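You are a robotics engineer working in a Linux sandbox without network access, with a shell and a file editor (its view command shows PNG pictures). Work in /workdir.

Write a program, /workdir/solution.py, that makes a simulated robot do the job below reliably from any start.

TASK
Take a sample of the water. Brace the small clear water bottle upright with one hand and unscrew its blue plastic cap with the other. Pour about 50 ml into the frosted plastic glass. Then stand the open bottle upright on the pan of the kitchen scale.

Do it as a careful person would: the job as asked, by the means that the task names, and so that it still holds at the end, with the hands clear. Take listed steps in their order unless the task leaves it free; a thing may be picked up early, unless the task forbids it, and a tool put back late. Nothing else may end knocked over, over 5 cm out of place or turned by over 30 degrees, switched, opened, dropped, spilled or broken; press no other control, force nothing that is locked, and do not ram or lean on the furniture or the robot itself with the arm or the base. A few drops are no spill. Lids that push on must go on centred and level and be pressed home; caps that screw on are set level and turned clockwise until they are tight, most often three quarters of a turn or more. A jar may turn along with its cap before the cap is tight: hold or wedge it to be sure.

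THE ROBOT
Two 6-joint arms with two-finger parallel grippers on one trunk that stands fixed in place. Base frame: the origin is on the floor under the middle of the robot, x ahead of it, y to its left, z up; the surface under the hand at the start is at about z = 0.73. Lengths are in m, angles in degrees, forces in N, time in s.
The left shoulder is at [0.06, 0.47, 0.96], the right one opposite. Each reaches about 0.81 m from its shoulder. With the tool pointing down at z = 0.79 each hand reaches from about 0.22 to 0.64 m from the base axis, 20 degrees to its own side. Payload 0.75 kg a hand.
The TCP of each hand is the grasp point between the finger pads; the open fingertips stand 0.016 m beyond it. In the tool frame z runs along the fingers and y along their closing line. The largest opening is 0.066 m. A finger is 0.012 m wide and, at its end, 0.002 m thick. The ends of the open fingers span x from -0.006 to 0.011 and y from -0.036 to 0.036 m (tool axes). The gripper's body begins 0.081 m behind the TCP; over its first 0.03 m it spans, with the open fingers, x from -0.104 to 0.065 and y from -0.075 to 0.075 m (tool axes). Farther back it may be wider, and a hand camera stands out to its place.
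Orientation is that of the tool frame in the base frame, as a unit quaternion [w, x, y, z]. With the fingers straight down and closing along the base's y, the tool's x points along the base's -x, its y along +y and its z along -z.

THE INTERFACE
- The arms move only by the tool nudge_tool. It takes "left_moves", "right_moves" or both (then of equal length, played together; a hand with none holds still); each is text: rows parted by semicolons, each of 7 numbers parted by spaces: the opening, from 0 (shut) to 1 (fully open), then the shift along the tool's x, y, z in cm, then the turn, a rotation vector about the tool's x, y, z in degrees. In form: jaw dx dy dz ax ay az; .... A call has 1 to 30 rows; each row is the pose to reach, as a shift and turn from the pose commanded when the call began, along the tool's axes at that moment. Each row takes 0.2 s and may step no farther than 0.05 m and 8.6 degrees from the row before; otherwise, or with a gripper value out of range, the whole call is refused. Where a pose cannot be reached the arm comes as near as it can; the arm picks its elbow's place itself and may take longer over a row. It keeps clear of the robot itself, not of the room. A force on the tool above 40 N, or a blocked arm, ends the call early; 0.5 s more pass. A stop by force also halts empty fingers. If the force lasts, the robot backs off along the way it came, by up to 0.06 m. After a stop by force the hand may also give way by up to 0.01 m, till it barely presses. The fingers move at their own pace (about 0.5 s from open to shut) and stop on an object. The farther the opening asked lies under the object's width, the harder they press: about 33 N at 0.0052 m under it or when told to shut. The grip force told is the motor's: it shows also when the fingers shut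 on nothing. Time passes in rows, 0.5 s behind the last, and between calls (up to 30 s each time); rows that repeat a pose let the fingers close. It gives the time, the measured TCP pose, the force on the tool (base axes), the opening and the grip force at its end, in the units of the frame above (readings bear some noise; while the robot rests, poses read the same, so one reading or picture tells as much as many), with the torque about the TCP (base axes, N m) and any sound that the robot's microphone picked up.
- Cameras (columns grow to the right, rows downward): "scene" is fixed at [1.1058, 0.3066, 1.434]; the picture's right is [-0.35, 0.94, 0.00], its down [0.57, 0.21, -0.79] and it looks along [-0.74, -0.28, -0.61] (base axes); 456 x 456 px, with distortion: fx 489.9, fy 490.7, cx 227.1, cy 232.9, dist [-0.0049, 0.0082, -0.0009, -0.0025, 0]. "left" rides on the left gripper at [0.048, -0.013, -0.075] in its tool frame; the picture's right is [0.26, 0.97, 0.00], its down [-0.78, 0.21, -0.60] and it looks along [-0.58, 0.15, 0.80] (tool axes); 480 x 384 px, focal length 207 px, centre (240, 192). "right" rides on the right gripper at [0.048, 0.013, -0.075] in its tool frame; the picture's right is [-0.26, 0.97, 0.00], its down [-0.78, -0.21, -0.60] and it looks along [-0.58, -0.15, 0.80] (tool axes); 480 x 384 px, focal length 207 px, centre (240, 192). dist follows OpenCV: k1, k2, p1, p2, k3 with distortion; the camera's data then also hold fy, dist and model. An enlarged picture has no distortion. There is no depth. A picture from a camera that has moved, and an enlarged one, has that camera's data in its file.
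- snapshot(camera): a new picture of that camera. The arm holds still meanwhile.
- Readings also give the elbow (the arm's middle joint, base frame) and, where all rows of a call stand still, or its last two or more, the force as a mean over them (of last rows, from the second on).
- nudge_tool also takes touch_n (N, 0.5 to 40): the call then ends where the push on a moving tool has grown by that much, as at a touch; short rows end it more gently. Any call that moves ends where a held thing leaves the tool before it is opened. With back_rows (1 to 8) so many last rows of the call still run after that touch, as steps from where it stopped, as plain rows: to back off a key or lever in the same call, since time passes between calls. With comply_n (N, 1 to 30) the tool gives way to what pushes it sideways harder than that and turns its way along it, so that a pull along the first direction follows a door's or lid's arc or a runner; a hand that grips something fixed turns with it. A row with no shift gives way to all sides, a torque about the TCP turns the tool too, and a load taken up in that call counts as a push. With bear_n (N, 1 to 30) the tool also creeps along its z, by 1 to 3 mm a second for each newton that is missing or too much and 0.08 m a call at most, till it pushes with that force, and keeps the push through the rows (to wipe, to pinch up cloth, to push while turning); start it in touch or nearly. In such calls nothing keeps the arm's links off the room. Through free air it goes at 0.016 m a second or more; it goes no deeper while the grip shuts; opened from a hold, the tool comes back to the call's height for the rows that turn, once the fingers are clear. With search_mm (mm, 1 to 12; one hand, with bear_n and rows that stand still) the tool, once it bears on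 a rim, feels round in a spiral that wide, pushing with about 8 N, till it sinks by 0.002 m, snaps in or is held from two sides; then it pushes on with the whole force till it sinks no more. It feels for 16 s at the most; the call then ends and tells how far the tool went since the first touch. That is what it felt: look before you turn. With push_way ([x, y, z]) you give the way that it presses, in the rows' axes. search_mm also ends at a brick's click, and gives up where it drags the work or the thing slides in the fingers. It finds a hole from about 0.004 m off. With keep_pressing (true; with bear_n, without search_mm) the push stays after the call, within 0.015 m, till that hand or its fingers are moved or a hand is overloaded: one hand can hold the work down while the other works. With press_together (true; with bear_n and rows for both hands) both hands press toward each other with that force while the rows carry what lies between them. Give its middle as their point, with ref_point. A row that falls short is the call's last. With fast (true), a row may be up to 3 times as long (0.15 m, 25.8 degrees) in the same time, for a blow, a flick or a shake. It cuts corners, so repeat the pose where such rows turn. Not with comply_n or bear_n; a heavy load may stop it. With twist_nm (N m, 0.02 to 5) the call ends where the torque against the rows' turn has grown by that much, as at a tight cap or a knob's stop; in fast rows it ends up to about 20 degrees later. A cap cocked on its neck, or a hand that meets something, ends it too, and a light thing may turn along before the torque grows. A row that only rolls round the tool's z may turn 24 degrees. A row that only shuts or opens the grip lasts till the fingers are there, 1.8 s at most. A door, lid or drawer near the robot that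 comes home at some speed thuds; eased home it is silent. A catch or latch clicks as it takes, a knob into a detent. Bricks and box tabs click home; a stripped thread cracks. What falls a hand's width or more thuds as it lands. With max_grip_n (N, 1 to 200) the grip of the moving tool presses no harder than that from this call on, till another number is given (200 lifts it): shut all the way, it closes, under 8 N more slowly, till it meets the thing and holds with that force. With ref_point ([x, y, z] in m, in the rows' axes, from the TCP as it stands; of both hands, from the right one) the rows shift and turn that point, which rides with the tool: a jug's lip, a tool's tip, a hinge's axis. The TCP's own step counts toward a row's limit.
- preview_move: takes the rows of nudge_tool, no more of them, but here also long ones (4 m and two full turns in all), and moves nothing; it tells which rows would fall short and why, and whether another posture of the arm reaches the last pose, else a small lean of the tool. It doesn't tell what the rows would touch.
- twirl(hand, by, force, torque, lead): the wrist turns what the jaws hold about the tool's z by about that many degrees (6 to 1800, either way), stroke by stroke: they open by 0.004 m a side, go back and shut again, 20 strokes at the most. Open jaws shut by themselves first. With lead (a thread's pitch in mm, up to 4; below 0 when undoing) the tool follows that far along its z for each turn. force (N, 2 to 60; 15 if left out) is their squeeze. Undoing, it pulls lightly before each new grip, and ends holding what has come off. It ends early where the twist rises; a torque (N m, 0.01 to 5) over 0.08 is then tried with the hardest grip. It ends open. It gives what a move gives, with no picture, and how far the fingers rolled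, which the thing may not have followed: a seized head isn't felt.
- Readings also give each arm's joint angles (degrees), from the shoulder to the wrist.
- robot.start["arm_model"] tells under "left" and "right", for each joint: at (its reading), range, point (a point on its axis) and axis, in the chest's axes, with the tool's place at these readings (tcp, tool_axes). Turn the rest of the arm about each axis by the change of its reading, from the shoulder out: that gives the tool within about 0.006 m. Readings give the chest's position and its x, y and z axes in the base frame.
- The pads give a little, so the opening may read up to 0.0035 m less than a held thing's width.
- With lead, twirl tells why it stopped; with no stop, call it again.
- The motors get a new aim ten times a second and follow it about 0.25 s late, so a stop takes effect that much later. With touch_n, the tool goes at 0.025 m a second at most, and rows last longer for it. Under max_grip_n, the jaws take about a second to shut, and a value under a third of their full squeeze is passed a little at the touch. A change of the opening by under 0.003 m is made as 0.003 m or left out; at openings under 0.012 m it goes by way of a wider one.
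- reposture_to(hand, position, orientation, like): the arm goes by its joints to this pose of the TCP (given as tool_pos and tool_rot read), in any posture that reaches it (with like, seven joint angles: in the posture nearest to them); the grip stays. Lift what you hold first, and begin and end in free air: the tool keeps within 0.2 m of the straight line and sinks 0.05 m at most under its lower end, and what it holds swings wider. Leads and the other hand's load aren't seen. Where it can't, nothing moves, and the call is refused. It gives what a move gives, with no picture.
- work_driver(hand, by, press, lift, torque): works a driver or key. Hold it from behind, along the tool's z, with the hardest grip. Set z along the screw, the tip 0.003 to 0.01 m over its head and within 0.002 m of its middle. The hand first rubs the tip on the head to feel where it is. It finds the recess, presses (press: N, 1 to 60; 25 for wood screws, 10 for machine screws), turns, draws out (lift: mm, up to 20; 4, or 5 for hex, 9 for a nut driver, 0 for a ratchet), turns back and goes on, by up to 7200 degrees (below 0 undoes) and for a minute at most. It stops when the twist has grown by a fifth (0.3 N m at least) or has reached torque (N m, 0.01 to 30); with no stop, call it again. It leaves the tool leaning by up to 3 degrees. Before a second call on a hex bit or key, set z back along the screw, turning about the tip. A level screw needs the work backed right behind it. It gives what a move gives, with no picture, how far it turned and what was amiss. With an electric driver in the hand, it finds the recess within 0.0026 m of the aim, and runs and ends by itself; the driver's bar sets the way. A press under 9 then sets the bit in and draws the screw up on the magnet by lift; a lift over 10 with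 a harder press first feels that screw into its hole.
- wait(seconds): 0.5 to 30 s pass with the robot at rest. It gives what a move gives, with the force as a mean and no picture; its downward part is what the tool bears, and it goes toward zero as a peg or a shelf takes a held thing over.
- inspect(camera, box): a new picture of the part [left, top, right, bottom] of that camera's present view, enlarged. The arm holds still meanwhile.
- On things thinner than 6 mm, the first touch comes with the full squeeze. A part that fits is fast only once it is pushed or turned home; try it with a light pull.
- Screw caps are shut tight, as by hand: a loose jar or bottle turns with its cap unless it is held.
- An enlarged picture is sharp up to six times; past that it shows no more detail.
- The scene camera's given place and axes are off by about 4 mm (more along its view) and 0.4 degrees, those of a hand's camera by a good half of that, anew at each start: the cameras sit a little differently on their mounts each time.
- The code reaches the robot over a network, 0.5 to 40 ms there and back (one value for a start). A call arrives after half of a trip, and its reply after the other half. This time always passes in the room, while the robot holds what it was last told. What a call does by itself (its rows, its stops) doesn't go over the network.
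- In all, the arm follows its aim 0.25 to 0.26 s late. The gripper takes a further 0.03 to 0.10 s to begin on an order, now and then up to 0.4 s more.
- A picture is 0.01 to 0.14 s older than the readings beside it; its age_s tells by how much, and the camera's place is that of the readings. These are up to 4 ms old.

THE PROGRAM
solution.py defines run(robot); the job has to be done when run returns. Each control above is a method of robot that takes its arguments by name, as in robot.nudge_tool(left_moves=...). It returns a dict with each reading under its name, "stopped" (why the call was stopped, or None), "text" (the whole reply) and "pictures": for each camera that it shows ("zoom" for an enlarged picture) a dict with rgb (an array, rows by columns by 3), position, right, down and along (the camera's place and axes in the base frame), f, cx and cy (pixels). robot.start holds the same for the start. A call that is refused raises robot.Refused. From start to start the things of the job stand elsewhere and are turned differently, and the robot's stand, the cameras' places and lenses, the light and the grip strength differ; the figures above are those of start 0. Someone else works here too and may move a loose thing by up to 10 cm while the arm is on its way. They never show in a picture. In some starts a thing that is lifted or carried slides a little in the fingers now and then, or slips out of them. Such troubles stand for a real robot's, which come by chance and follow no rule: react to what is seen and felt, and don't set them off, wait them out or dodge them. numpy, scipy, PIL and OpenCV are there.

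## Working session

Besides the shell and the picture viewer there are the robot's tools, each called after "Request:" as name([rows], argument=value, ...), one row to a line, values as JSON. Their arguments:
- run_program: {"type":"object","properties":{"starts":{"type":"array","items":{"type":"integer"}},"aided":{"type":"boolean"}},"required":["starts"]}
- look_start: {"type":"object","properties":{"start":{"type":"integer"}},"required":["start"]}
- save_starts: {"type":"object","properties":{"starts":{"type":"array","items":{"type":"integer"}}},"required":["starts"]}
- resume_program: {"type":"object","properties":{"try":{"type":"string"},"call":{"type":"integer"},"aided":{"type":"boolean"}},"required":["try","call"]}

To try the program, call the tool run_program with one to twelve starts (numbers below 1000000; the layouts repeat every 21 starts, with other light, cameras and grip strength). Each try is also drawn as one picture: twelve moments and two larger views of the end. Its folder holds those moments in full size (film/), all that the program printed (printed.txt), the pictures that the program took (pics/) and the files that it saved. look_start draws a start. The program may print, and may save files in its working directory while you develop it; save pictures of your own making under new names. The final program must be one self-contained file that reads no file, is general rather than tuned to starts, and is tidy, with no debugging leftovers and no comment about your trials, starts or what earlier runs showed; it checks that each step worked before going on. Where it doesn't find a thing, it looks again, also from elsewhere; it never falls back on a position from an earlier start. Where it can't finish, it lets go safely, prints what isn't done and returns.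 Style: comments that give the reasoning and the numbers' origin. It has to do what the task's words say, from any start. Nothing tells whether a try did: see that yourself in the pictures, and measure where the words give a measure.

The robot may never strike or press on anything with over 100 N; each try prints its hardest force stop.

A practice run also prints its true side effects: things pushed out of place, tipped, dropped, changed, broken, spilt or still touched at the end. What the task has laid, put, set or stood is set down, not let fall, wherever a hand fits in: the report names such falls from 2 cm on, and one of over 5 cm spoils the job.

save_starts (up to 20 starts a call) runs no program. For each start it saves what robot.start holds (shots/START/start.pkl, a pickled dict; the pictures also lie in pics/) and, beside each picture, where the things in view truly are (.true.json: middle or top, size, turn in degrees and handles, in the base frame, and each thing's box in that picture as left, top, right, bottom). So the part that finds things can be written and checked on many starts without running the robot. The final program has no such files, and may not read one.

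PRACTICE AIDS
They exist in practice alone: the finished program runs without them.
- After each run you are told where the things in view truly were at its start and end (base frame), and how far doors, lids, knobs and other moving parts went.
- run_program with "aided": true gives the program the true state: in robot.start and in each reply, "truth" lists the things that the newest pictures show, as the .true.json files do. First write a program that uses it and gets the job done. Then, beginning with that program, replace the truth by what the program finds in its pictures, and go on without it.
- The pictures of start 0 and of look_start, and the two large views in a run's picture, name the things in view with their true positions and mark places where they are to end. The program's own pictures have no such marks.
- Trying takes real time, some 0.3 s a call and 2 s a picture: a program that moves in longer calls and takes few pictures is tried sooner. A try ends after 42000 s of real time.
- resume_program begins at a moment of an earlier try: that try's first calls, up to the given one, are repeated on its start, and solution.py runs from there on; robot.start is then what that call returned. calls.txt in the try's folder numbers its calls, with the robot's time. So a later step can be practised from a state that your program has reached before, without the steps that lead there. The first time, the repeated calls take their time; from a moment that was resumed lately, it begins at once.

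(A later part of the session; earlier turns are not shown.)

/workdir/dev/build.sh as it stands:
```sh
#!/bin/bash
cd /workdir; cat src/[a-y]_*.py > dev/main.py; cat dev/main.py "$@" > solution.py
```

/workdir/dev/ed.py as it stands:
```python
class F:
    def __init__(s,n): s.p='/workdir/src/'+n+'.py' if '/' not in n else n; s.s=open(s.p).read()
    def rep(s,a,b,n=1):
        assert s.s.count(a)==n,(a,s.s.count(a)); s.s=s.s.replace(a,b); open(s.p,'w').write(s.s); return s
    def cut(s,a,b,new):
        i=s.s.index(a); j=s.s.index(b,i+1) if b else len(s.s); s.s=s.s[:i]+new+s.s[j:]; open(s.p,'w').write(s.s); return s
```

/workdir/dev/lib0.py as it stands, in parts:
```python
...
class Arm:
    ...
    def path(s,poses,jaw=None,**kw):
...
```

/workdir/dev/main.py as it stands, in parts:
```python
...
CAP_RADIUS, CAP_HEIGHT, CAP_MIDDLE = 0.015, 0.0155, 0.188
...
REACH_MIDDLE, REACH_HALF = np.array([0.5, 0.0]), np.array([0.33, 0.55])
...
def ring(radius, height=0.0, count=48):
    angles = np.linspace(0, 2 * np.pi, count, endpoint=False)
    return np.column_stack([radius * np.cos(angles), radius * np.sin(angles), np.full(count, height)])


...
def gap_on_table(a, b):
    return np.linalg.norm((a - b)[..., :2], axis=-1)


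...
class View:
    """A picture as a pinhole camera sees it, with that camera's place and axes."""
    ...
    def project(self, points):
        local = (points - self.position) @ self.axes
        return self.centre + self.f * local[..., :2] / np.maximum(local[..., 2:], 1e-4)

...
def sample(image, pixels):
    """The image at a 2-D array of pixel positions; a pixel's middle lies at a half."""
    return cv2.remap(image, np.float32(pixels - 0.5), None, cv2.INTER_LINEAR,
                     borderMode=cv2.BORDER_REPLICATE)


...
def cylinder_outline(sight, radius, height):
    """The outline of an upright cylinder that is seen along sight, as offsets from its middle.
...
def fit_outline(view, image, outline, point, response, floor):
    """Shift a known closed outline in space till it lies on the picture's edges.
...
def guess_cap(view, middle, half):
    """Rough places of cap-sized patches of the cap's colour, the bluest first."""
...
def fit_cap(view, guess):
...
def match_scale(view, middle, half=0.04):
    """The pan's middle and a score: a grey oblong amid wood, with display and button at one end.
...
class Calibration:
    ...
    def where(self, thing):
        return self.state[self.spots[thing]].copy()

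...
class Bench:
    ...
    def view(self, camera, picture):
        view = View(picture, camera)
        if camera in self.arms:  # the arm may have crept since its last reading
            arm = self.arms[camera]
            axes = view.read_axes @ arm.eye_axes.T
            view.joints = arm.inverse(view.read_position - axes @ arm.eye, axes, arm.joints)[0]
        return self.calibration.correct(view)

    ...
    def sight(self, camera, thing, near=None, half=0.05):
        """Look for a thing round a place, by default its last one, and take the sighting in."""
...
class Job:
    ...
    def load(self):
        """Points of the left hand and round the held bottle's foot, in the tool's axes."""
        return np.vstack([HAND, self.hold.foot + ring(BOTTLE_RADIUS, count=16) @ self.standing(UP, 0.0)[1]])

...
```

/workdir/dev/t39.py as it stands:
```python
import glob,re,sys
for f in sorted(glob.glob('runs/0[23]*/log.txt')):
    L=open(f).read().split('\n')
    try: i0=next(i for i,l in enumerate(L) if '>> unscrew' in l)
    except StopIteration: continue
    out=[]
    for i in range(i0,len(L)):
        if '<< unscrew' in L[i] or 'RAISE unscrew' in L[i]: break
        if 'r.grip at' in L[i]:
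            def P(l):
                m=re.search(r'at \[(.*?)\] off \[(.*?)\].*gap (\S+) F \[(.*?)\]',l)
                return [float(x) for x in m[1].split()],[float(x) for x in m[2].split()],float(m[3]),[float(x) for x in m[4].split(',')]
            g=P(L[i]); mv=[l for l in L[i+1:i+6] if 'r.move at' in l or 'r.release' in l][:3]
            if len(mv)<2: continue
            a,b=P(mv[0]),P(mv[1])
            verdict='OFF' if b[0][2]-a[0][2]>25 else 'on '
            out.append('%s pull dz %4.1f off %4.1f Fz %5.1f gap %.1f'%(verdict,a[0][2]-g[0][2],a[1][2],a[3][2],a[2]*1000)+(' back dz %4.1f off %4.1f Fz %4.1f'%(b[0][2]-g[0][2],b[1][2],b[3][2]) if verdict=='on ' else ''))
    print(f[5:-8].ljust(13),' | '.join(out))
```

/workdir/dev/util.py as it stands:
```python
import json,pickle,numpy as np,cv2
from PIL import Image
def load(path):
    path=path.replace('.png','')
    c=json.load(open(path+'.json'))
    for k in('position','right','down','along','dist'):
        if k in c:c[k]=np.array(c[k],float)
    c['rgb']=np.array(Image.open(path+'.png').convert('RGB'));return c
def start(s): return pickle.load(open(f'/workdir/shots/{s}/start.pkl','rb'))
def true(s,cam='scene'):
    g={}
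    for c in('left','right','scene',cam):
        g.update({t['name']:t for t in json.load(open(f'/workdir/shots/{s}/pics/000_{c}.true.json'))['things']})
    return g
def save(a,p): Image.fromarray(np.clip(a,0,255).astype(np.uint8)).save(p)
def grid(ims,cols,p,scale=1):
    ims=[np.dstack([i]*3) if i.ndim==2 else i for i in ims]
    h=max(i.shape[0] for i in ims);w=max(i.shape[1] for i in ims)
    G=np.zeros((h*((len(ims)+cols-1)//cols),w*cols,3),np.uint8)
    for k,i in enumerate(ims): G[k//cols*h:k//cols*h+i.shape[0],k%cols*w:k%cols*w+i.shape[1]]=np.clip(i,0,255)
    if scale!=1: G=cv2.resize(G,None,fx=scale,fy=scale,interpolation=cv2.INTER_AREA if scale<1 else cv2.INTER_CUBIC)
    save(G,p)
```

View /tmp/m.png

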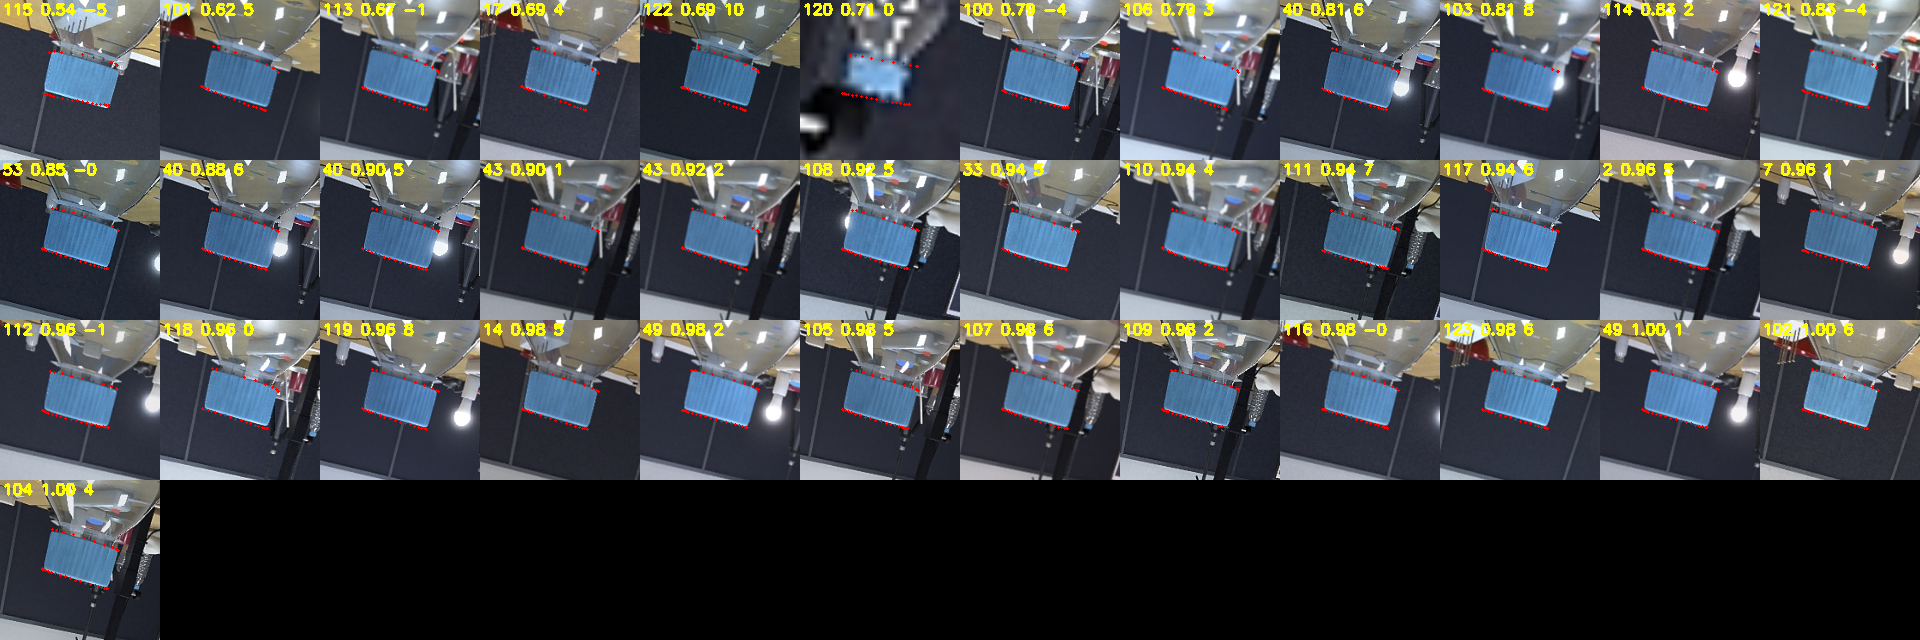

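```bash
cd /workdir && cat > /tmp/e.py <<'E'
import sys; sys.path.insert(0,'dev')
from ed import F
f=F('b_see')
f.rep('''    return fit_outline(view, image, cylinder_outline(guess - view.position, CAP_RADIUS, CAP_HEIGHT), guess, edge, 0.04)
''','''    outline = cylinder_outline(guess - view.position, CAP_RADIUS, CAP_HEIGHT)
    cap, share = fit_outline(view, image, outline, guess, edge, 0.04)
    # A blue block has much the same outline, but its green lies less than half way from red to blue.
    red, green, blue, _ = np.median(sample(image, view.project(cap + ring(0.6 * CAP_RADIUS))[None])[0], axis=0)
    return cap, share * (1.0 if green - red > 0.49 * (blue - red) else 0.7)
''')
f.rep('''SURE = {"cap": 0.5, "glass": 0.65, "scale": 0.5}  # the score needed at a new place; rings on the bottle reach 0.57''',
'''SURE = {"cap": 0.6, "glass": 0.65, "scale": 0.5}  # needed at a new place; look-alikes of cap and glass reach 0.58''')
f=F('g_job')
f.rep('''            if (bench.sight("left", "cap") and gap_on_table(self.where("cap"), foot) < 0.02
                    and gap_on_table(self.where("glass"), glass) < 0.015):
''','''            seen = bench.sight("left", "cap") or bench.sight("scene", "cap")
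            if (seen and gap_on_table(self.where("cap"), foot) < 0.02
                    and gap_on_table(self.where("glass"), glass) < 0.015):
''')
E
python /tmp/e.py; bash dev/build.sh dev/wrap.py; awk 'length>120' dev/main.py; cat > dev/t52.py <<'E'
import sys,glob; sys.path.insert(0,'dev')
from main import *
from util import *
# the first look at the cap and the scale, in every try that still has it
for d in sorted(glob.glob('runs/03[2-9]_*')):
    F=sorted(glob.glob(d+'/pics/00[1-9]_zoom.png'))
    if not F: continue
    v=View(load(F[0])); R=[fit_cap(v,g)[1] for g in guess_cap(v,None,None)]
    print(d[14:],'%.2f'%max(R or [0]),end=' | ')
print()
for s in sorted(int(d[6:]) for d in glob.glob('shots/*')):
    v=View(start(s)['pictures']['scene'],'scene'); T=true(s); p,sc=match_scale(v,REACH_MIDDLE,REACH_HALF)
    print(s,'%.2f'%sc,'%.0f'%(1000*gap_on_table(p,np.array(T['kitchen scale pan']['top']))),end=' | ')
E
python dev/t52.py
```

```text
40 1.00 | 49 0.71 | 14 0.94 | 2 0.94 | 33 0.90 | 40 1.00 | 49 0.71 | 53 0.98 | 17 0.94 | 40 1.00 | 43 1.00 | 7 1.00 | 43 1.00 | 100 0.77 | 101 0.75 | 102 0.79 | 103 1.00 | 104 0.94 | 105 1.00 | 106 0.96 | 107 0.98 | 108 0.88 | 109 0.96 | 110 0.96 | 111 0.98 | 112 0.98 | 113 0.88 | 114 0.98 | 115 0.81 | 116 0.90 | 117 0.75 | 118 0.92 | 119 0.94 | 120 0.96 | 121 0.20 | 122 0.88 | 123 0.77 | 
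0 0.88 6 | 1 0.78 3 | 2 0.74 4 | 3 0.85 8 | 4 0.75 4 | 5 0.89 12 | 6 0.88 8 | 7 0.61 0 | 8 0.84 2 | 9 0.93 4 | 10 0.93 10 | 11 0.85 4 | 12 0.91 20 | 13 0.80 4 | 14 0.95 6 | 15 0.96 12 | 16 0.80 4 | 17 0.93 12 | 18 0.80 9 | 19 0.80 8 | 20 0.63 12 | 21 0.85 6 | 22 0.95 10 | 23 0.88 6 | 24 0.89 14 | 25 0.93 6 | 26 0.38 373 | 27 0.92 4 | 28 0.95 9 | 29 0.85 6 | 30 0.89 0 | 31 0.89 4 | 32 0.94 4 | 33 0.93 9 | 34 0.93 8 | 35 0.89 6 | 36 0.89 0 | 37 0.94 2 | 38 0.92 13 | 39 0.83 9 | 100 0.92 10 | 101 0.82 9 | 102 0.82 9 | 103 0.94 9 | 104 0.93 6 | 105 0.86 6 | 106 0.75 6 | 107 0.91 7 | 108 0.95 6 | 109 0.85 11 | 110 0.79 10 | 111 0.86 6 | 112 0.84 9 | 113 0.90 2 | 114 0.77 6 | 115 0.85 2 | 116 0.95 6 | 117 0.82 4 | 118 0.86 9 | 119 0.96 8 | 120 0.88 4 | 121 0.94 4 | 122 0.89 6 | 123 0.88 6 | 
```

Request:
run_program(starts=[118,120])

```text
start 118: the program ran to its end; ended at 250 s after 310 calls; force stops 0; side effects: none; picture: runs/042_start118/film.png
truly, at the start (base frame, m): still water bottle middle [0.466, -0.17, 0.826], turned 96.0 degrees; frosted plastic glass middle [0.419, 0.054, 0.763], turned 137.0 degrees; kitchen scale pan top [0.61, 0.068, 0.748], turned 0.0 degrees; bottle cap middle [0.466, -0.17, 0.918], turned 96.0 degrees; kitchen scale middle [0.61, 0.05, 0.739], turned 0.0 degrees; plastic spoon middle [0.267, -0.496, 0.785], turned -149.0 degrees; wooden cube middle [0.555, 0.295, 0.75], turned -78.0 degrees; large plastic mug middle [0.251, -0.489, 0.773], turned 120.0 degrees; kitchen scale tare button middle [0.665, -0.036, 0.749], slid to -0.0 (shut 0.0, open 0.002)
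truly, at the end (base frame, m): still water bottle middle [0.607, 0.067, 0.844], turned 144.0 degrees; frosted plastic glass middle [0.419, 0.054, 0.763], turned 137.0 degrees; kitchen scale pan top [0.61, 0.068, 0.748], turned 0.0 degrees; plastic spoon middle [0.267, -0.496, 0.785], turned -149.0 degrees; large plastic mug middle [0.251, -0.489, 0.773], turned 120.0 degrees; wooden cube middle [0.555, 0.295, 0.75], turned -78.0 degrees; kitchen scale middle [0.61, 0.05, 0.739], turned 0.0 degrees; bottle cap middle [0.365, -0.314, 0.738], turned -114.0 degrees; wooden cube middle [0.68, 0.212, 0.75], turned -82.0 degrees; wooden cube middle [0.585, 0.355, 0.75], turned -63.0 degrees; steel nail middle [0.308, -0.713, 0.835], turned -97.0 degrees; kitchen scale tare button middle [0.665, -0.036, 0.749], slid to -0.0 (shut 0.0, open 0.002); wooden cube middle [0.485, 0.41, 0.75], turned -49.0 degrees; funnel middle [0.85, 0.1, 0.792], turned -70.0 degrees
truly, parts that move: kitchen scale tare button slides from 0 (shut) to 2 (open) mm: -0 at the start, -0 to -0 on the way, -0 at the end; measuring tape hook slides from 0 (shut) to 45 (open) mm: -0 at the start, -0 to -0 on the way, -0 at the end
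poured 50 ml
done

start 120: the program ran to its end; ended at 260 s after 312 calls; force stops 0; side effects: none; picture: runs/042_start120/film.png
truly, at the start (base frame, m): still water bottle middle [0.537, -0.165, 0.826], turned -115.0 degrees; frosted plastic glass middle [0.326, 0.076, 0.763], turned 106.0 degrees; kitchen scale pan top [0.61, 0.068, 0.748], turned 0.0 degrees; steel nail middle [0.29, -0.85, 0.835], turned -97.0 degrees; steel nail middle [0.285, -0.897, 0.835], turned -97.0 degrees; polystyrene foam block middle [0.299, -0.802, 0.776], turned -97.0 degrees; tape lock slider middle [0.468, -0.748, 0.747], slid to 0.0 (shut 0.0, open 0.007); bottle cap middle [0.537, -0.165, 0.918], turned -115.0 degrees; plastic spoon middle [0.267, -0.496, 0.785], turned -149.0 degrees; tape measure middle [0.501, -0.729, 0.747], turned -143.0 degrees; large plastic mug middle [0.251, -0.49, 0.773], turned 120.0 degrees; wrist strap middle [0.542, -0.8, 0.736]; yellow tape marker middle [0.508, -0.923, 0.73], turned -101.0 degrees
truly, at the end (base frame, m): still water bottle middle [0.612, 0.067, 0.844], turned -59.0 degrees; frosted plastic glass middle [0.326, 0.076, 0.763], turned 106.0 degrees; kitchen scale pan top [0.61, 0.068, 0.748], turned 0.0 degrees; plastic spoon middle [0.267, -0.496, 0.785], turned -149.0 degrees; large plastic mug middle [0.251, -0.49, 0.773], turned 120.0 degrees; kitchen scale middle [0.61, 0.05, 0.739], turned 0.0 degrees; wooden cube middle [0.555, 0.295, 0.75], turned -78.0 degrees; wooden cube middle [0.68, 0.212, 0.75], turned -82.0 degrees; bottle cap middle [0.375, -0.29, 0.738], turned 35.0 degrees; wooden cube middle [0.585, 0.355, 0.75], turned -63.0 degrees; kitchen scale tare button middle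 [0.665, -0.036, 0.749], slid to -0.0 (shut 0.0, open 0.002); wooden cube middle [0.485, 0.41, 0.75], turned -49.0 degrees; funnel middle [0.85, 0.1, 0.792], turned -70.0 degrees
truly, parts that move: tape lock slider slides from 0 (shut) to 7 (open) mm: 0 at the start, 0 to 0 on the way, 0 at the end; kitchen scale tare button slides from 0 (shut) to 2 (open) mm: -0 at the start, -0 to -0 on the way, -0 at the end; measuring tape hook slides from 0 (shut) to 45 (open) mm: -0 at the start, -0 to -0 on the way, -0 at the end
poured 52 ml
done
```

```bash
cd /workdir; grep -E "sight .* glass" runs/042_start120/log.txt | cut -d' ' -f1,4,6-9 | tr '\n' ';' | cut -c1-1500; echo; sed -i "s#runs/0\[23\]\*/log.txt#runs/'+sys.argv[1]+'*/log.txt#" dev/t39.py; python dev/t39.py 042; grep -E "sight .* cap" runs/039_start121/log.txt | head -4; diff <(cat src/[a-y]_*.py dev/wrap.py) solution.py && echo built
```

```text
#2 scene False;#3 scene False;#4 scene False;#5 scene False;#6 scene True NEW miss 0.0;#19 scene True  miss 0.1;#20 left True  miss 0.4;#25 scene True  miss 0.3;#26 left True  miss 0.3;#31 scene True  miss 0.3;#32 left True  miss 0.1;#37 scene True  miss 0.2;#38 left True  miss 0.9;#44 scene True  miss 0.2;#45 right True  miss 0.7;#50 scene True  miss 0.2;#51 right True  miss 0.4;#54 scene True  miss 0.2;#55 right True  miss 0.4;#59 scene True  miss 0.2;#85 scene True  miss 0.2;#89 scene True  miss 0.1;#142 scene False;#144 scene False;#145 scene False;#146 scene False;#147 scene False;#148 scene False;#149 scene False;#150 scene False;#151 scene False;#154 right True  miss 0.6;

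042_start118  OFF pull dz 29.0 off -1.5 Fz  -7.4 gap 29.4
042_start120  OFF pull dz 30.0 off -1.6 Fz  -7.3 gap 29.0
#1 t=0.2 sight scene cap False
#2 t=0.3 sight scene cap True NEW miss 0.9 err [nan nan nan]
#14 t=16.0 sight scene cap True  miss 0.5 err [nan nan nan]
#15 t=16.1 sight left cap True  miss 0.3 err [nan nan nan]
built
```

Request:
run_program(starts=[124,125,126,127,128,129,130,131,132,133,134,135])

```text
start 124: the program ran to its end; ended at 240 s after 291 calls; force stops 0; side effects: none; picture: runs/043_start124/film.png
truly, at the start (base frame, m): still water bottle middle [0.546, -0.194, 0.826], turned 61.0 degrees; frosted plastic glass middle [0.452, -0.067, 0.763], turned 159.0 degrees; kitchen scale pan top [0.61, 0.068, 0.748], turned 0.0 degrees; bottle cap middle [0.546, -0.194, 0.918], turned 61.0 degrees; kitchen scale middle [0.61, 0.05, 0.739], turned 0.0 degrees; wooden cube middle [0.555, 0.295, 0.75], turned -78.0 degrees; kitchen scale tare button middle [0.665, -0.036, 0.749], slid to -0.0 (shut 0.0, open 0.002); plastic spoon middle [0.267, -0.496, 0.785], turned -149.0 degrees
truly, at the end (base frame, m): still water bottle middle [0.603, 0.062, 0.844], turned 120.0 degrees; frosted plastic glass middle [0.452, -0.067, 0.763], turned 159.0 degrees; kitchen scale pan top [0.61, 0.068, 0.748], turned 0.0 degrees; plastic spoon middle [0.267, -0.496, 0.785], turned -149.0 degrees; large plastic mug middle [0.251, -0.49, 0.773], turned 120.0 degrees; kitchen scale middle [0.61, 0.05, 0.739], turned 0.0 degrees; wooden cube middle [0.555, 0.295, 0.75], turned -78.0 degrees; bottle cap middle [0.425, -0.316, 0.738], turned -145.0 degrees; wooden cube middle [0.68, 0.212, 0.75], turned -82.0 degrees; steel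 nail middle [0.307, -0.714, 0.835], turned -97.0 degrees; kitchen scale tare button middle [0.665, -0.036, 0.749], slid to -0.0 (shut 0.0, open 0.002); steel nail middle [0.303, -0.758, 0.835], turned -97.0 degrees; measuring tape hook middle [0.46, -0.719, 0.747], slid to -0.0 (shut 0.0, open 0.045); steel nail middle [0.295, -0.803, 0.835], turned -97.0 degrees; funnel middle [0.85, 0.1, 0.792], turned -70.0 degrees
truly, parts that move: kitchen scale tare button slides from 0 (shut) to 2 (open) mm: -0 at the start, -0 to -0 on the way, -0 at the end; measuring tape hook slides from 0 (shut) to 45 (open) mm: -0 at the start, -0 to -0 on the way, -0 at the end
poured 46 ml
done

start 125: the program ran to its end; ended at 235 s after 286 calls; force stops 0; side effects: none; picture: runs/043_start125/film.png
truly, at the start (base frame, m): still water bottle middle [0.458, -0.02, 0.826], turned -60.0 degrees; frosted plastic glass middle [0.462, 0.113, 0.763], turned -155.0 degrees; kitchen scale pan top [0.66, 0.118, 0.748], turned 0.0 degrees; bottle cap middle [0.458, -0.02, 0.918], turned -60.0 degrees; plastic spoon middle [0.317, -0.446, 0.785], turned -149.0 degrees; large plastic mug middle [0.301, -0.439, 0.773], turned 120.0 degrees; wooden cube middle [0.605, 0.345, 0.75], turned -78.0 degrees; kitchen scale middle [0.66, 0.1, 0.739], turned 0.0 degrees
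truly, at the end (base frame, m): still water bottle middle [0.657, 0.12, 0.844], turned -15.0 degrees; frosted plastic glass middle [0.462, 0.113, 0.763], turned -155.0 degrees; kitchen scale pan top [0.66, 0.118, 0.748], turned 0.0 degrees; plastic spoon middle [0.317, -0.446, 0.785], turned -149.0 degrees; large plastic mug middle [0.301, -0.439, 0.773], turned 120.0 degrees; kitchen scale middle [0.66, 0.1, 0.739], turned 0.0 degrees; steel nail middle [0.358, -0.663, 0.835], turned -97.0 degrees; wooden cube middle [0.605, 0.345, 0.75], turned -78.0 degrees; wooden cube middle [0.73, 0.262, 0.75], turned -82.0 degrees; bottle cap middle [0.406, -0.267, 0.738], turned 81.0 degrees; steel nail middle [0.353, -0.707, 0.835], turned -97.0 degrees; kitchen scale tare button middle [0.715, 0.014, 0.749], slid to -0.0 (shut 0.0, open 0.002); wooden cube middle [0.635, 0.405, 0.75], turned -63.0 degrees; wooden cube middle [0.535, 0.46, 0.75], turned -49.0 degrees; polystyrene foam block middle [0.35, -0.752, 0.776], turned -97.0 degrees; funnel middle [0.9, 0.15, 0.792], turned -70.0 degrees
truly, parts that move: tape lock slider slides from 0 (shut) to 7 (open) mm: 0 at the start, 0 to 0 on the way, 0 at the end; kitchen scale tare button slides from 0 (shut) to 2 (open) mm: -0 at the start, -0 to -0 on the way, -0 at the end; measuring tape hook slides from 0 (shut) to 45 (open) mm: -0 at the start, -0 to -0 on the way, -0 at the end
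poured 53 ml
done

start 126: the program ran to its end; ended at 266 s after 308 calls; force stops 0; side effects: none; picture: runs/043_start126/film.png
truly, at the start (base frame, m): still water bottle middle [0.479, -0.165, 0.826], turned -103.0 degrees; frosted plastic glass middle [0.501, 0.269, 0.763], turned -34.0 degrees; kitchen scale pan top [0.66, 0.118, 0.748], turned 0.0 degrees; bottle cap middle [0.479, -0.165, 0.918], turned -103.0 degrees; plastic spoon middle [0.317, -0.446, 0.785], turned -149.0 degrees; large plastic mug middle [0.301, -0.439, 0.773], turned 120.0 degrees; kitchen scale middle [0.66, 0.1, 0.739], turned 0.0 degrees; wooden cube middle [0.605, 0.345, 0.75], turned -78.0 degrees
truly, at the end (base frame, m): still water bottle middle [0.661, 0.118, 0.844], turned -42.0 degrees; frosted plastic glass middle [0.501, 0.269, 0.763], turned -34.0 degrees; kitchen scale pan top [0.66, 0.118, 0.748], turned 0.0 degrees; plastic spoon middle [0.317, -0.446, 0.785], turned -149.0 degrees; large plastic mug middle [0.301, -0.439, 0.773], turned 120.0 degrees; kitchen scale middle [0.66, 0.1, 0.739], turned 0.0 degrees; steel nail middle [0.358, -0.663, 0.835], turned -97.0 degrees; wooden cube middle [0.605, 0.345, 0.75], turned -78.0 degrees; wooden cube middle [0.73, 0.262, 0.75], turned -82.0 degrees; bottle cap middle [0.474, -0.288, 0.738], turned 45.0 degrees; kitchen scale tare button middle [0.715, 0.014, 0.749], slid to -0.0 (shut 0.0, open 0.002); steel nail middle [0.353, -0.707, 0.835], turned -97.0 degrees; wooden cube middle [0.635, 0.405, 0.75], turned -63.0 degrees; wooden cube middle [0.535, 0.46, 0.75], turned -49.0 degrees; polystyrene foam block middle [0.35, -0.752, 0.776], turned -97.0 degrees; funnel middle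 [0.9, 0.15, 0.792], turned -70.0 degrees
truly, parts that move: kitchen scale tare button slides from 0 (shut) to 2 (open) mm: -0 at the start, -0 to -0 on the way, -0 at the end; measuring tape hook slides from 0 (shut) to 45 (open) mm: -0 at the start, -0 to -0 on the way, -0 at the end
poured 53 ml
done

start 127: the program ran to its end; ended at 268 s after 300 calls; force stops 0; side effects: none; picture: runs/043_start127/film.png
truly, at the start (base frame, m): still water bottle middle [0.576, -0.134, 0.826], turned -165.0 degrees; frosted plastic glass middle [0.492, 0.242, 0.763], turned -125.0 degrees; kitchen scale pan top [0.66, 0.118, 0.748], turned 0.0 degrees; bottle cap middle [0.576, -0.134, 0.918], turned -165.0 degrees; plastic spoon middle [0.317, -0.446, 0.785], turned -149.0 degrees; kitchen scale middle [0.66, 0.1, 0.739], turned 0.0 degrees; large plastic mug middle [0.301, -0.439, 0.773], turned 120.0 degrees; wooden cube middle [0.605, 0.345, 0.75], turned -78.0 degrees
truly, at the end (base frame, m): still water bottle middle [0.662, 0.116, 0.844], turned -92.0 degrees; frosted plastic glass middle [0.492, 0.242, 0.763], turned -125.0 degrees; kitchen scale pan top [0.66, 0.118, 0.748], turned 0.0 degrees; steel nail middle [0.358, -0.663, 0.835], turned -97.0 degrees; steel nail middle [0.353, -0.707, 0.835], turned -97.0 degrees; steel nail middle [0.345, -0.753, 0.835], turned -97.0 degrees; steel nail middle [0.341, -0.8, 0.835], turned -97.0 degrees; steel nail middle [0.335, -0.847, 0.835], turned -97.0 degrees; polystyrene foam block middle [0.35, -0.752, 0.776], turned -97.0 degrees; kitchen scale middle [0.66, 0.1, 0.739], turned 0.0 degrees; wooden cube middle [0.605, 0.345, 0.75], turned -78.0 degrees; kitchen scale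 tare button middle [0.715, 0.014, 0.749], slid to -0.0 (shut 0.0, open 0.002); wooden cube middle [0.73, 0.262, 0.75], turned -82.0 degrees; wooden cube middle [0.635, 0.405, 0.75], turned -63.0 degrees; wooden cube middle [0.535, 0.46, 0.75], turned -49.0 degrees; funnel middle [0.9, 0.15, 0.792], turned -70.0 degrees
truly, parts that move: kitchen scale tare button slides from 0 (shut) to 2 (open) mm: -0 at the start, -0 to -0 on the way, -0 at the end; measuring tape hook slides from 0 (shut) to 45 (open) mm: -0 at the start, -0 to -0 on the way, -0 at the end
poured 54 ml
done

start 128: the program ran to its end; ended at 321 s after 369 calls; force stops 0; side effects: none; picture: runs/043_start128/film.png
truly, at the start (base frame, m): still water bottle middle [0.403, 0.024, 0.826], turned 120.0 degrees; frosted plastic glass middle [0.393, 0.204, 0.763], turned 175.0 degrees; kitchen scale pan top [0.61, 0.118, 0.748], turned 0.0 degrees; bottle cap middle [0.403, 0.024, 0.918], turned 120.0 degrees
truly, at the end (base frame, m): still water bottle middle [0.615, 0.112, 0.844], turned 161.0 degrees; frosted plastic glass middle [0.393, 0.204, 0.763], turned 175.0 degrees; kitchen scale pan top [0.61, 0.118, 0.748], turned 0.0 degrees; plastic spoon middle [0.267, -0.446, 0.785], turned -149.0 degrees; large plastic mug middle [0.251, -0.44, 0.773], turned 120.0 degrees; wooden cube middle [0.555, 0.345, 0.75], turned -78.0 degrees; kitchen scale middle [0.61, 0.1, 0.739], turned 0.0 degrees; wooden cube middle [0.68, 0.262, 0.75], turned -82.0 degrees; steel nail middle [0.307, -0.664, 0.835], turned -97.0 degrees; wooden cube middle [0.585, 0.405, 0.75], turned -63.0 degrees; bottle cap middle [0.448, -0.286, 0.738], turned -107.0 degrees;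 kitchen scale tare button middle [0.665, 0.014, 0.749], slid to -0.0 (shut 0.0, open 0.002); steel nail middle [0.303, -0.708, 0.835], turned -97.0 degrees; wooden cube middle [0.485, 0.46, 0.75], turned -49.0 degrees; wooden cube middle [0.69, 0.452, 0.75], turned -112.0 degrees; funnel middle [0.85, 0.15, 0.792], turned -70.0 degrees
truly, parts that move: kitchen scale tare button slides from 0 (shut) to 2 (open) mm: -0 at the start, -0 to -0 on the way, -0 at the end; measuring tape hook slides from 0 (shut) to 45 (open) mm: -0 at the start, -0 to -0 on the way, -0 at the end
trying again: the right arm stopped: stopped in row 7 (right hand): the held thing left the tool; the commanded pose is now the measured one
poured 51 ml
done

start 129: the program ran to its end; ended at 285 s after 329 calls; force stops 0; side effects: none; picture: runs/043_start129/film.png
truly, at the start (base frame, m): still water bottle middle [0.563, -0.117, 0.826], turned 83.0 degrees; frosted plastic glass middle [0.376, 0.169, 0.763], turned -99.0 degrees; kitchen scale pan top [0.61, 0.118, 0.748], turned 0.0 degrees; steel nail middle [0.303, -0.707, 0.835], turned -97.0 degrees; steel nail middle [0.295, -0.753, 0.835], turned -97.0 degrees; steel nail middle [0.308, -0.663, 0.835], turned -97.0 degrees; steel nail middle [0.291, -0.8, 0.835], turned -97.0 degrees; steel nail middle [0.285, -0.847, 0.835], turned -97.0 degrees; polystyrene foam block middle [0.3, -0.752, 0.776], turned -97.0 degrees; tape lock slider middle [0.469, -0.697, 0.747], slid to 0.0 (shut 0.0, open 0.007); measuring tape hook middle [0.461, -0.669, 0.747], slid to -0.0 (shut 0.0, open 0.045); tape measure middle [0.501, -0.678, 0.747], turned -143.0 degrees; wrist strap middle [0.543, -0.75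, 0.736]; yellow tape marker middle [0.509, -0.872, 0.73], turned -101.0 degrees; large plastic mug middle [0.251, -0.439, 0.773], turned 120.0 degrees; bottle cap middle [0.563, -0.117, 0.918], turned 83.0 degrees
truly, at the end (base frame, m): still water bottle middle [0.61, 0.12, 0.844], turned 138.0 degrees; frosted plastic glass middle [0.376, 0.169, 0.763], turned -99.0 degrees; kitchen scale pan top [0.61, 0.118, 0.748], turned 0.0 degrees; steel nail middle [0.295, -0.753, 0.835], turned -97.0 degrees; steel nail middle [0.303, -0.707, 0.835], turned -97.0 degrees; steel nail middle [0.285, -0.847, 0.835], turned -97.0 degrees; steel nail middle [0.308, -0.663, 0.835], turned -97.0 degrees; polystyrene foam block middle [0.3, -0.752, 0.776], turned -97.0 degrees; kitchen scale middle [0.61, 0.1, 0.739], turned 0.0 degrees; wooden cube middle [0.555, 0.345, 0.75], turned -78.0 degrees; wooden cube middle [0.68, 0.262, 0.75], turned -82.0 degrees; wooden cube middle [0.585, 0.405, 0.75], turned -63.0 degrees; kitchen scale tare button middle [0.665, 0.014, 0.749], slid to -0.0 (shut 0.0, open 0.002); wooden cube middle [0.485, 0.46, 0.75], turned -49.0 degrees; wooden cube middle [0.69, 0.452, 0.75], turned -112.0 degrees; measuring tape hook middle [0.461, -0.669, 0.747], slid to -0.0 (shut 0.0, open 0.045)
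truly, parts that move: tape lock slider slides from 0 (shut) to 7 (open) mm: 0 at the start, 0 to 0 on the way, 0 at the end; measuring tape hook slides from 0 (shut) to 45 (open) mm: -0 at the start, -0 to -0 on the way, -0 at the end; kitchen scale tare button slides from 0 (shut) to 2 (open) mm: -0 at the start, -0 to -0 on the way, -0 at the end
poured 51 ml
done

start 130: the program ran to its end; ended at 254 s after 299 calls; force stops 0; side effects: none; picture: runs/043_start130/film.png
truly, at the start (base frame, m): still water bottle middle [0.422, -0.141, 0.826], turned -63.0 degrees; frosted plastic glass middle [0.452, 0.172, 0.763], turned 83.0 degrees; kitchen scale pan top [0.61, 0.068, 0.748], turned 0.0 degrees; bottle cap middle [0.422, -0.141, 0.918], turned -63.0 degrees
truly, at the end (base frame, m): still water bottle middle [0.608, 0.071, 0.844], turned 8.0 degrees; frosted plastic glass middle [0.452, 0.172, 0.763], turned 83.0 degrees; kitchen scale pan top [0.61, 0.068, 0.748], turned 0.0 degrees; plastic spoon middle [0.267, -0.496, 0.785], turned -149.0 degrees; kitchen scale middle [0.61, 0.05, 0.739], turned 0.0 degrees; large plastic mug middle [0.251, -0.489, 0.773], turned 120.0 degrees; bottle cap middle [0.448, -0.296, 0.738], turned 78.0 degrees; wooden cube middle [0.555, 0.295, 0.75], turned -78.0 degrees; kitchen scale tare button middle [0.665, -0.036, 0.749], slid to -0.0 (shut 0.0, open 0.002); wooden cube middle [0.68, 0.212, 0.75], turned -82.0 degrees; wooden cube middle [0.585, 0.355, 0.75], turned -63.0 degrees; wooden cube middle [0.485, 0.41, 0.75], turned -49.0 degrees; funnel middle [0.85, 0.1, 0.792], turned -70.0 degrees
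truly, parts that move: kitchen scale tare button slides from 0 (shut) to 2 (open) mm: -0 at the start, -0 to -0 on the way, -0 at the end; measuring tape hook slides from 0 (shut) to 45 (open) mm: -0 at the start, -0 to -0 on the way, -0 at the end
poured 51 ml
done

start 131: the program ran to its end; ended at 259 s after 311 calls; force stops 0; side effects: none; picture: runs/043_start131/film.png
truly, at the start (base frame, m): still water bottle middle [0.523, -0.162, 0.826], turned -37.0 degrees; frosted plastic glass middle [0.394, 0.16, 0.763], turned 140.0 degrees; kitchen scale pan top [0.66, 0.118, 0.748], turned 0.0 degrees; bottle cap middle [0.523, -0.162, 0.918], turned -37.0 degrees; plastic spoon middle [0.317, -0.446, 0.785], turned -149.0 degrees; large plastic mug middle [0.301, -0.44, 0.773], turned 120.0 degrees
truly, at the end (base frame, m): still water bottle middle [0.659, 0.119, 0.844], turned 15.0 degrees; frosted plastic glass middle [0.394, 0.16, 0.763], turned 140.0 degrees; plastic spoon middle [0.317, -0.446, 0.785], turned -149.0 degrees; large plastic mug middle [0.301, -0.44, 0.773], turned 120.0 degrees; kitchen scale middle [0.66, 0.1, 0.739], turned 0.0 degrees; steel nail middle [0.357, -0.664, 0.835], turned -97.0 degrees; wooden cube middle [0.605, 0.345, 0.75], turned -78.0 degrees; wooden cube middle [0.73, 0.262, 0.75], turned -82.0 degrees; steel nail middle [0.353, -0.708, 0.835], turned -97.0 degrees; kitchen scale tare button middle [0.715, 0.014, 0.749], slid to -0.0 (shut 0.0, open 0.002); bottle cap middle [0.508, -0.273, 0.738], turned 111.0 degrees; polystyrene foam block middle [0.349, -0.752, 0.776], turned -97.0 degrees; funnel middle [0.9, 0.15, 0.792], turned -70.0 degrees; tape lock slider middle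 [0.519, -0.698, 0.747], slid to 0.0 (shut 0.0, open 0.007); tape measure middle [0.551, -0.679, 0.747], turned -143.0 degrees
truly, parts that move: tape lock slider slides from 0 (shut) to 7 (open) mm: 0 at the start, 0 to 0 on the way, 0 at the end; kitchen scale tare button slides from 0 (shut) to 2 (open) mm: -0 at the start, -0 to -0 on the way, -0 at the end; measuring tape hook slides from 0 (shut) to 45 (open) mm: -0 at the start, -0 to -0 on the way, -0 at the end
poured 54 ml
done

start 132: the program ran to its end; ended at 260 s after 308 calls; force stops 0; side effects: none; picture: runs/043_start132/film.png
truly, at the start (base frame, m): still water bottle middle [0.515, -0.133, 0.826], turned 177.0 degrees; frosted plastic glass middle [0.387, 0.165, 0.763], turned -132.0 degrees; kitchen scale pan top [0.61, 0.118, 0.748], turned 0.0 degrees; steel nail middle [0.291, -0.8, 0.835], turned -97.0 degrees; steel nail middle [0.308, -0.663, 0.835], turned -97.0 degrees; steel nail middle [0.285, -0.847, 0.835], turned -97.0 degrees; polystyrene foam block middle [0.3, -0.752, 0.776], turned -97.0 degrees; bottle cap middle [0.515, -0.133, 0.918], turned 177.0 degrees; tape lock slider middle [0.469, -0.697, 0.747], slid to 0.0 (shut 0.0, open 0.007); tape measure middle [0.501, -0.678, 0.747], turned -143.0 degrees; plastic spoon middle [0.267, -0.446, 0.785], turned -149.0 degrees; wrist strap middle [0.543, -0.75, 0.736]; yellow tape marker middle [0.509, -0.872, 0.73], turned -101.0 degrees; large plastic mug middle [0.251, -0.439, 0.773], turned 120.0 degrees
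truly, at the end (base frame, m): still water bottle middle [0.612, 0.116, 0.844], turned -132.0 degrees; frosted plastic glass middle [0.387, 0.165, 0.763], turned -132.0 degrees; kitchen scale pan top [0.61, 0.118, 0.748], turned 0.0 degrees; steel nail middle [0.308, -0.663, 0.835], turned -97.0 degrees; steel nail middle [0.303, -0.707, 0.835], turned -97.0 degrees; steel nail middle [0.295, -0.753, 0.835], turned -97.0 degrees; steel nail middle [0.291, -0.8, 0.835], turned -97.0 degrees; steel nail middle [0.285, -0.847, 0.835], turned -97.0 degrees; polystyrene foam block middle [0.3, -0.752, 0.776], turned -97.0 degrees; kitchen scale middle [0.61, 0.1, 0.739], turned 0.0 degrees; wooden cube middle [0.555, 0.345, 0.75], turned -78.0 degrees; wooden cube middle [0.68, 0.262, 0.75], turned -82.0 degrees; plastic spoon middle [0.267, -0.446, 0.785], turned -149.0 degrees; kitchen scale tare button middle [0.665, 0.014, 0.749], slid to -0.0 (shut 0.0, open 0.002); large plastic mug middle [0.251, -0.439, 0.773], turned 120.0 degrees; wooden cube middle [0.585, 0.405, 0.75], turned -63.0 degrees
truly, parts that move: tape lock slider slides from 0 (shut) to 7 (open) mm: 0 at the start, 0 to 0 on the way, 0 at the end; measuring tape hook slides from 0 (shut) to 45 (open) mm: -0 at the start, -0 to -0 on the way, -0 at the end; kitchen scale tare button slides from 0 (shut) to 2 (open) mm: -0 at the start, -0 to -0 on the way, -0 at the end
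poured 48 ml
done

start 133: the program ran to its end; ended at 265 s after 307 calls; force stops 0; side effects: none; picture: runs/043_start133/film.png
truly, at the start (base frame, m): still water bottle middle [0.453, -0.029, 0.826], turned -159.0 degrees; frosted plastic glass middle [0.357, 0.0, 0.763], turned 53.0 degrees; kitchen scale pan top [0.61, 0.068, 0.748], turned 0.0 degrees; bottle cap middle [0.453, -0.029, 0.918], turned -159.0 degrees; plastic spoon middle [0.267, -0.496, 0.785], turned -149.0 degrees
truly, at the end (base frame, m): still water bottle middle [0.607, 0.069, 0.844], turned -120.0 degrees; frosted plastic glass middle [0.357, 0.0, 0.763], turned 53.0 degrees; kitchen scale pan top [0.61, 0.068, 0.748], turned 0.0 degrees; plastic spoon middle [0.267, -0.496, 0.785], turned -149.0 degrees; large plastic mug middle [0.251, -0.49, 0.773], turned 120.0 degrees; kitchen scale middle [0.61, 0.05, 0.739], turned 0.0 degrees; wooden cube middle [0.555, 0.295, 0.75], turned -78.0 degrees; bottle cap middle [0.411, -0.331, 0.738], turned -27.0 degrees; wooden cube middle [0.68, 0.212, 0.75], turned -82.0 degrees; wooden cube middle [0.585, 0.355, 0.75], turned -63.0 degrees; kitchen scale tare button middle [0.665, -0.036, 0.749], slid to -0.0 (shut 0.0, open 0.002); wooden cube middle [0.485, 0.41, 0.75], turned -49.0 degrees; funnel middle [0.85, 0.1, 0.792], turned -70.0 degrees
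truly, parts that move: kitchen scale tare button slides from 0 (shut) to 2 (open) mm: -0 at the start, -0 to -0 on the way, -0 at the end; measuring tape hook slides from 0 (shut) to 45 (open) mm: -0 at the start, -0 to -0 on the way, -0 at the end
poured 51 ml
done

start 134: the program ran to its end; ended at 231 s after 294 calls; force stops 0; side effects: none; picture: runs/043_start134/film.png
truly, at the start (base frame, m): still water bottle middle [0.37, -0.118, 0.826], turned -98.0 degrees; frosted plastic glass middle [0.464, 0.132, 0.763], turned 48.0 degrees; kitchen scale pan top [0.61, 0.118, 0.748], turned 0.0 degrees; bottle cap middle [0.37, -0.118, 0.918], turned -98.0 degrees; plastic spoon middle [0.267, -0.446, 0.785], turned -149.0 degrees; large plastic mug middle [0.251, -0.44, 0.773], turned 120.0 degrees; kitchen scale middle [0.61, 0.1, 0.739], turned 0.0 degrees; wooden cube middle [0.555, 0.345, 0.75], turned -78.0 degrees
truly, at the end (base frame, m): still water bottle middle [0.61, 0.117, 0.844], turned -68.0 degrees; frosted plastic glass middle [0.464, 0.132, 0.763], turned 48.0 degrees; kitchen scale pan top [0.61, 0.118, 0.748], turned 0.0 degrees; plastic spoon middle [0.267, -0.446, 0.785], turned -149.0 degrees; large plastic mug middle [0.251, -0.44, 0.773], turned 120.0 degrees; wooden cube middle [0.555, 0.345, 0.75], turned -78.0 degrees; steel nail middle [0.307, -0.664, 0.835], turned -97.0 degrees; kitchen scale middle [0.61, 0.1, 0.739], turned 0.0 degrees; wooden cube middle [0.68, 0.262, 0.75], turned -82.0 degrees; bottle cap middle [0.432, -0.31, 0.738], turned 36.0 degrees; wooden cube middle [0.585, 0.405, 0.75], turned -63.0 degrees; kitchen scale tare button middle [0.665, 0.014, 0.749], slid to -0.0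 (shut 0.0, open 0.002); wooden cube middle [0.485, 0.46, 0.75], turned -49.0 degrees; tape measure middle [0.501, -0.679, 0.747], turned -143.0 degrees; tape lock slider middle [0.469, -0.698, 0.747], slid to 0.0 (shut 0.0, open 0.007); polystyrene foam block middle [0.299, -0.752, 0.776], turned -97.0 degrees
truly, parts that move: tape lock slider slides from 0 (shut) to 7 (open) mm: 0 at the start, 0 to 0 on the way, 0 at the end; kitchen scale tare button slides from 0 (shut) to 2 (open) mm: -0 at the start, -0 to -0 on the way, -0 at the end; measuring tape hook slides from 0 (shut) to 45 (open) mm: -0 at the start, -0 to -0 on the way, -0 at the end
poured 54 ml
done

start 135: the program ran to its end; ended at 306 s after 343 calls; force stops 0; side effects: none; picture: runs/043_start135/film.png
truly, at the start (base frame, m): still water bottle middle [0.437, -0.057, 0.826], turned -22.0 degrees; frosted plastic glass middle [0.348, 0.144, 0.763], turned 109.0 degrees; kitchen scale pan top [0.61, 0.168, 0.748], turned 0.0 degrees; bottle cap middle [0.437, -0.057, 0.918], turned -22.0 degrees; plastic spoon middle [0.267, -0.396, 0.785], turned -149.0 degrees; large plastic mug middle [0.251, -0.389, 0.773], turned 120.0 degrees
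truly, at the end (base frame, m): still water bottle middle [0.61, 0.166, 0.844], turned 23.0 degrees; frosted plastic glass middle [0.348, 0.144, 0.763], turned 109.0 degrees; kitchen scale pan top [0.61, 0.168, 0.748], turned 0.0 degrees; plastic spoon middle [0.267, -0.396, 0.785], turned -149.0 degrees; steel nail middle [0.308, -0.613, 0.835], turned -97.0 degrees; large plastic mug middle [0.251, -0.389, 0.773], turned 120.0 degrees; kitchen scale middle [0.61, 0.15, 0.739], turned 0.0 degrees; steel nail middle [0.303, -0.657, 0.835], turned -97.0 degrees; wooden cube middle [0.68, 0.312, 0.75], turned -82.0 degrees; bottle cap middle [0.451, -0.291, 0.738], turned 106.0 degrees; kitchen scale tare button middle [0.665, 0.064, 0.749], slid to -0.0 (shut 0.0, open 0.002); tape measure middle [0.501, -0.628, 0.747], turned -143.0 degrees; tape lock slider middle [0.469, -0.647, 0.747], slid to 0.0 (shut 0.0, open 0.007); polystyrene foam block middle [0.3, -0.702, 0.776], turned -97.0 degrees; funnel middle [0.85, 0.2, 0.792], turned -70.0 degrees
truly, parts that move: tape lock slider slides from 0 (shut) to 7 (open) mm: 0 at the start, 0 to 0 on the way, 0 at the end; kitchen scale tare button slides from 0 (shut) to 2 (open) mm: -0 at the start, -0 to -0 on the way, -0 at the end; measuring tape hook slides from 0 (shut) to 45 (open) mm: -0 at the start, -0 to -0 on the way, -0 at the end
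trying again: the right arm stopped: stopped in row 9 (right hand): the held thing left the tool; the commanded pose is now the measured one
taking the bottle anew: the bottle has slipped
poured 51 ml
done
```

```bash
cd /workdir && ls && ls runs | tail -8 && wc -l src/*.py && cat dev/build.sh && cat dev/rest.py
```

```text
dev
pics
runs
shots
solution.py
src
src_039
start0
043_start128
043_start129
043_start130
043_start131
043_start132
043_start133
043_start134
043_start135
   89 src/a_head.py
  313 src/b_see.py
  231 src/c_arm.py
  144 src/d_cal.py
  231 src/e_bench.py
  207 src/f_water.py
  586 src/g_job.py
 1801 total
#!/bin/bash
cd /workdir; cat src/[a-y]_*.py > dev/main.py; cat dev/main.py "$@" > solution.py
import sys,cv2,numpy as np; sys.path.insert(0,'dev')
from util import grid
ims=[]
for d in sys.argv[1:]:
    im=cv2.imread(d+'/rest.png')
    im=np.zeros((480,480,3),np.uint8) if im is None else cv2.resize(im,(480,480))[...,::-1].copy()
    p=[l.strip() for l in open(d+'/printed.txt') if l.startswith('poured')]
    cv2.putText(im,d[14:]+' '+(p[-1] if p else '-'),(5,25),0,.8,(255,255,0),2); ims.append(im)
grid(ims,6,'/tmp/m.png',.66)
```

```bash
cd /workdir && python dev/rest.py runs/043_* ; ls runs/043_start124 runs/043_start124/pics | head -40; grep -l RAISE runs/043_*/log.txt
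```

```text
runs/043_start124:
calls.txt
film
film.png
log.txt
pics
plays.pkl
printed.txt
rest.png
solution.py
views00.pkl
views01.pkl
views02.pkl

runs/043_start124/pics:
000_left.json
000_left.png
000_right.json
000_right.png
000_scene.json
000_scene.png
001_zoom.json
001_zoom.png
002_zoom.json
002_zoom.png
003_zoom.json
003_zoom.png
007_left.json
007_left.png
010_right.json
010_right.png
011_scene.json
011_scene.png
013_left.json
013_left.png
014_zoom.json
014_zoom.png
015_zoom.json
015_zoom.png
016_zoom.json
runs/043_start128/log.txt
runs/043_start135/log.txt
```

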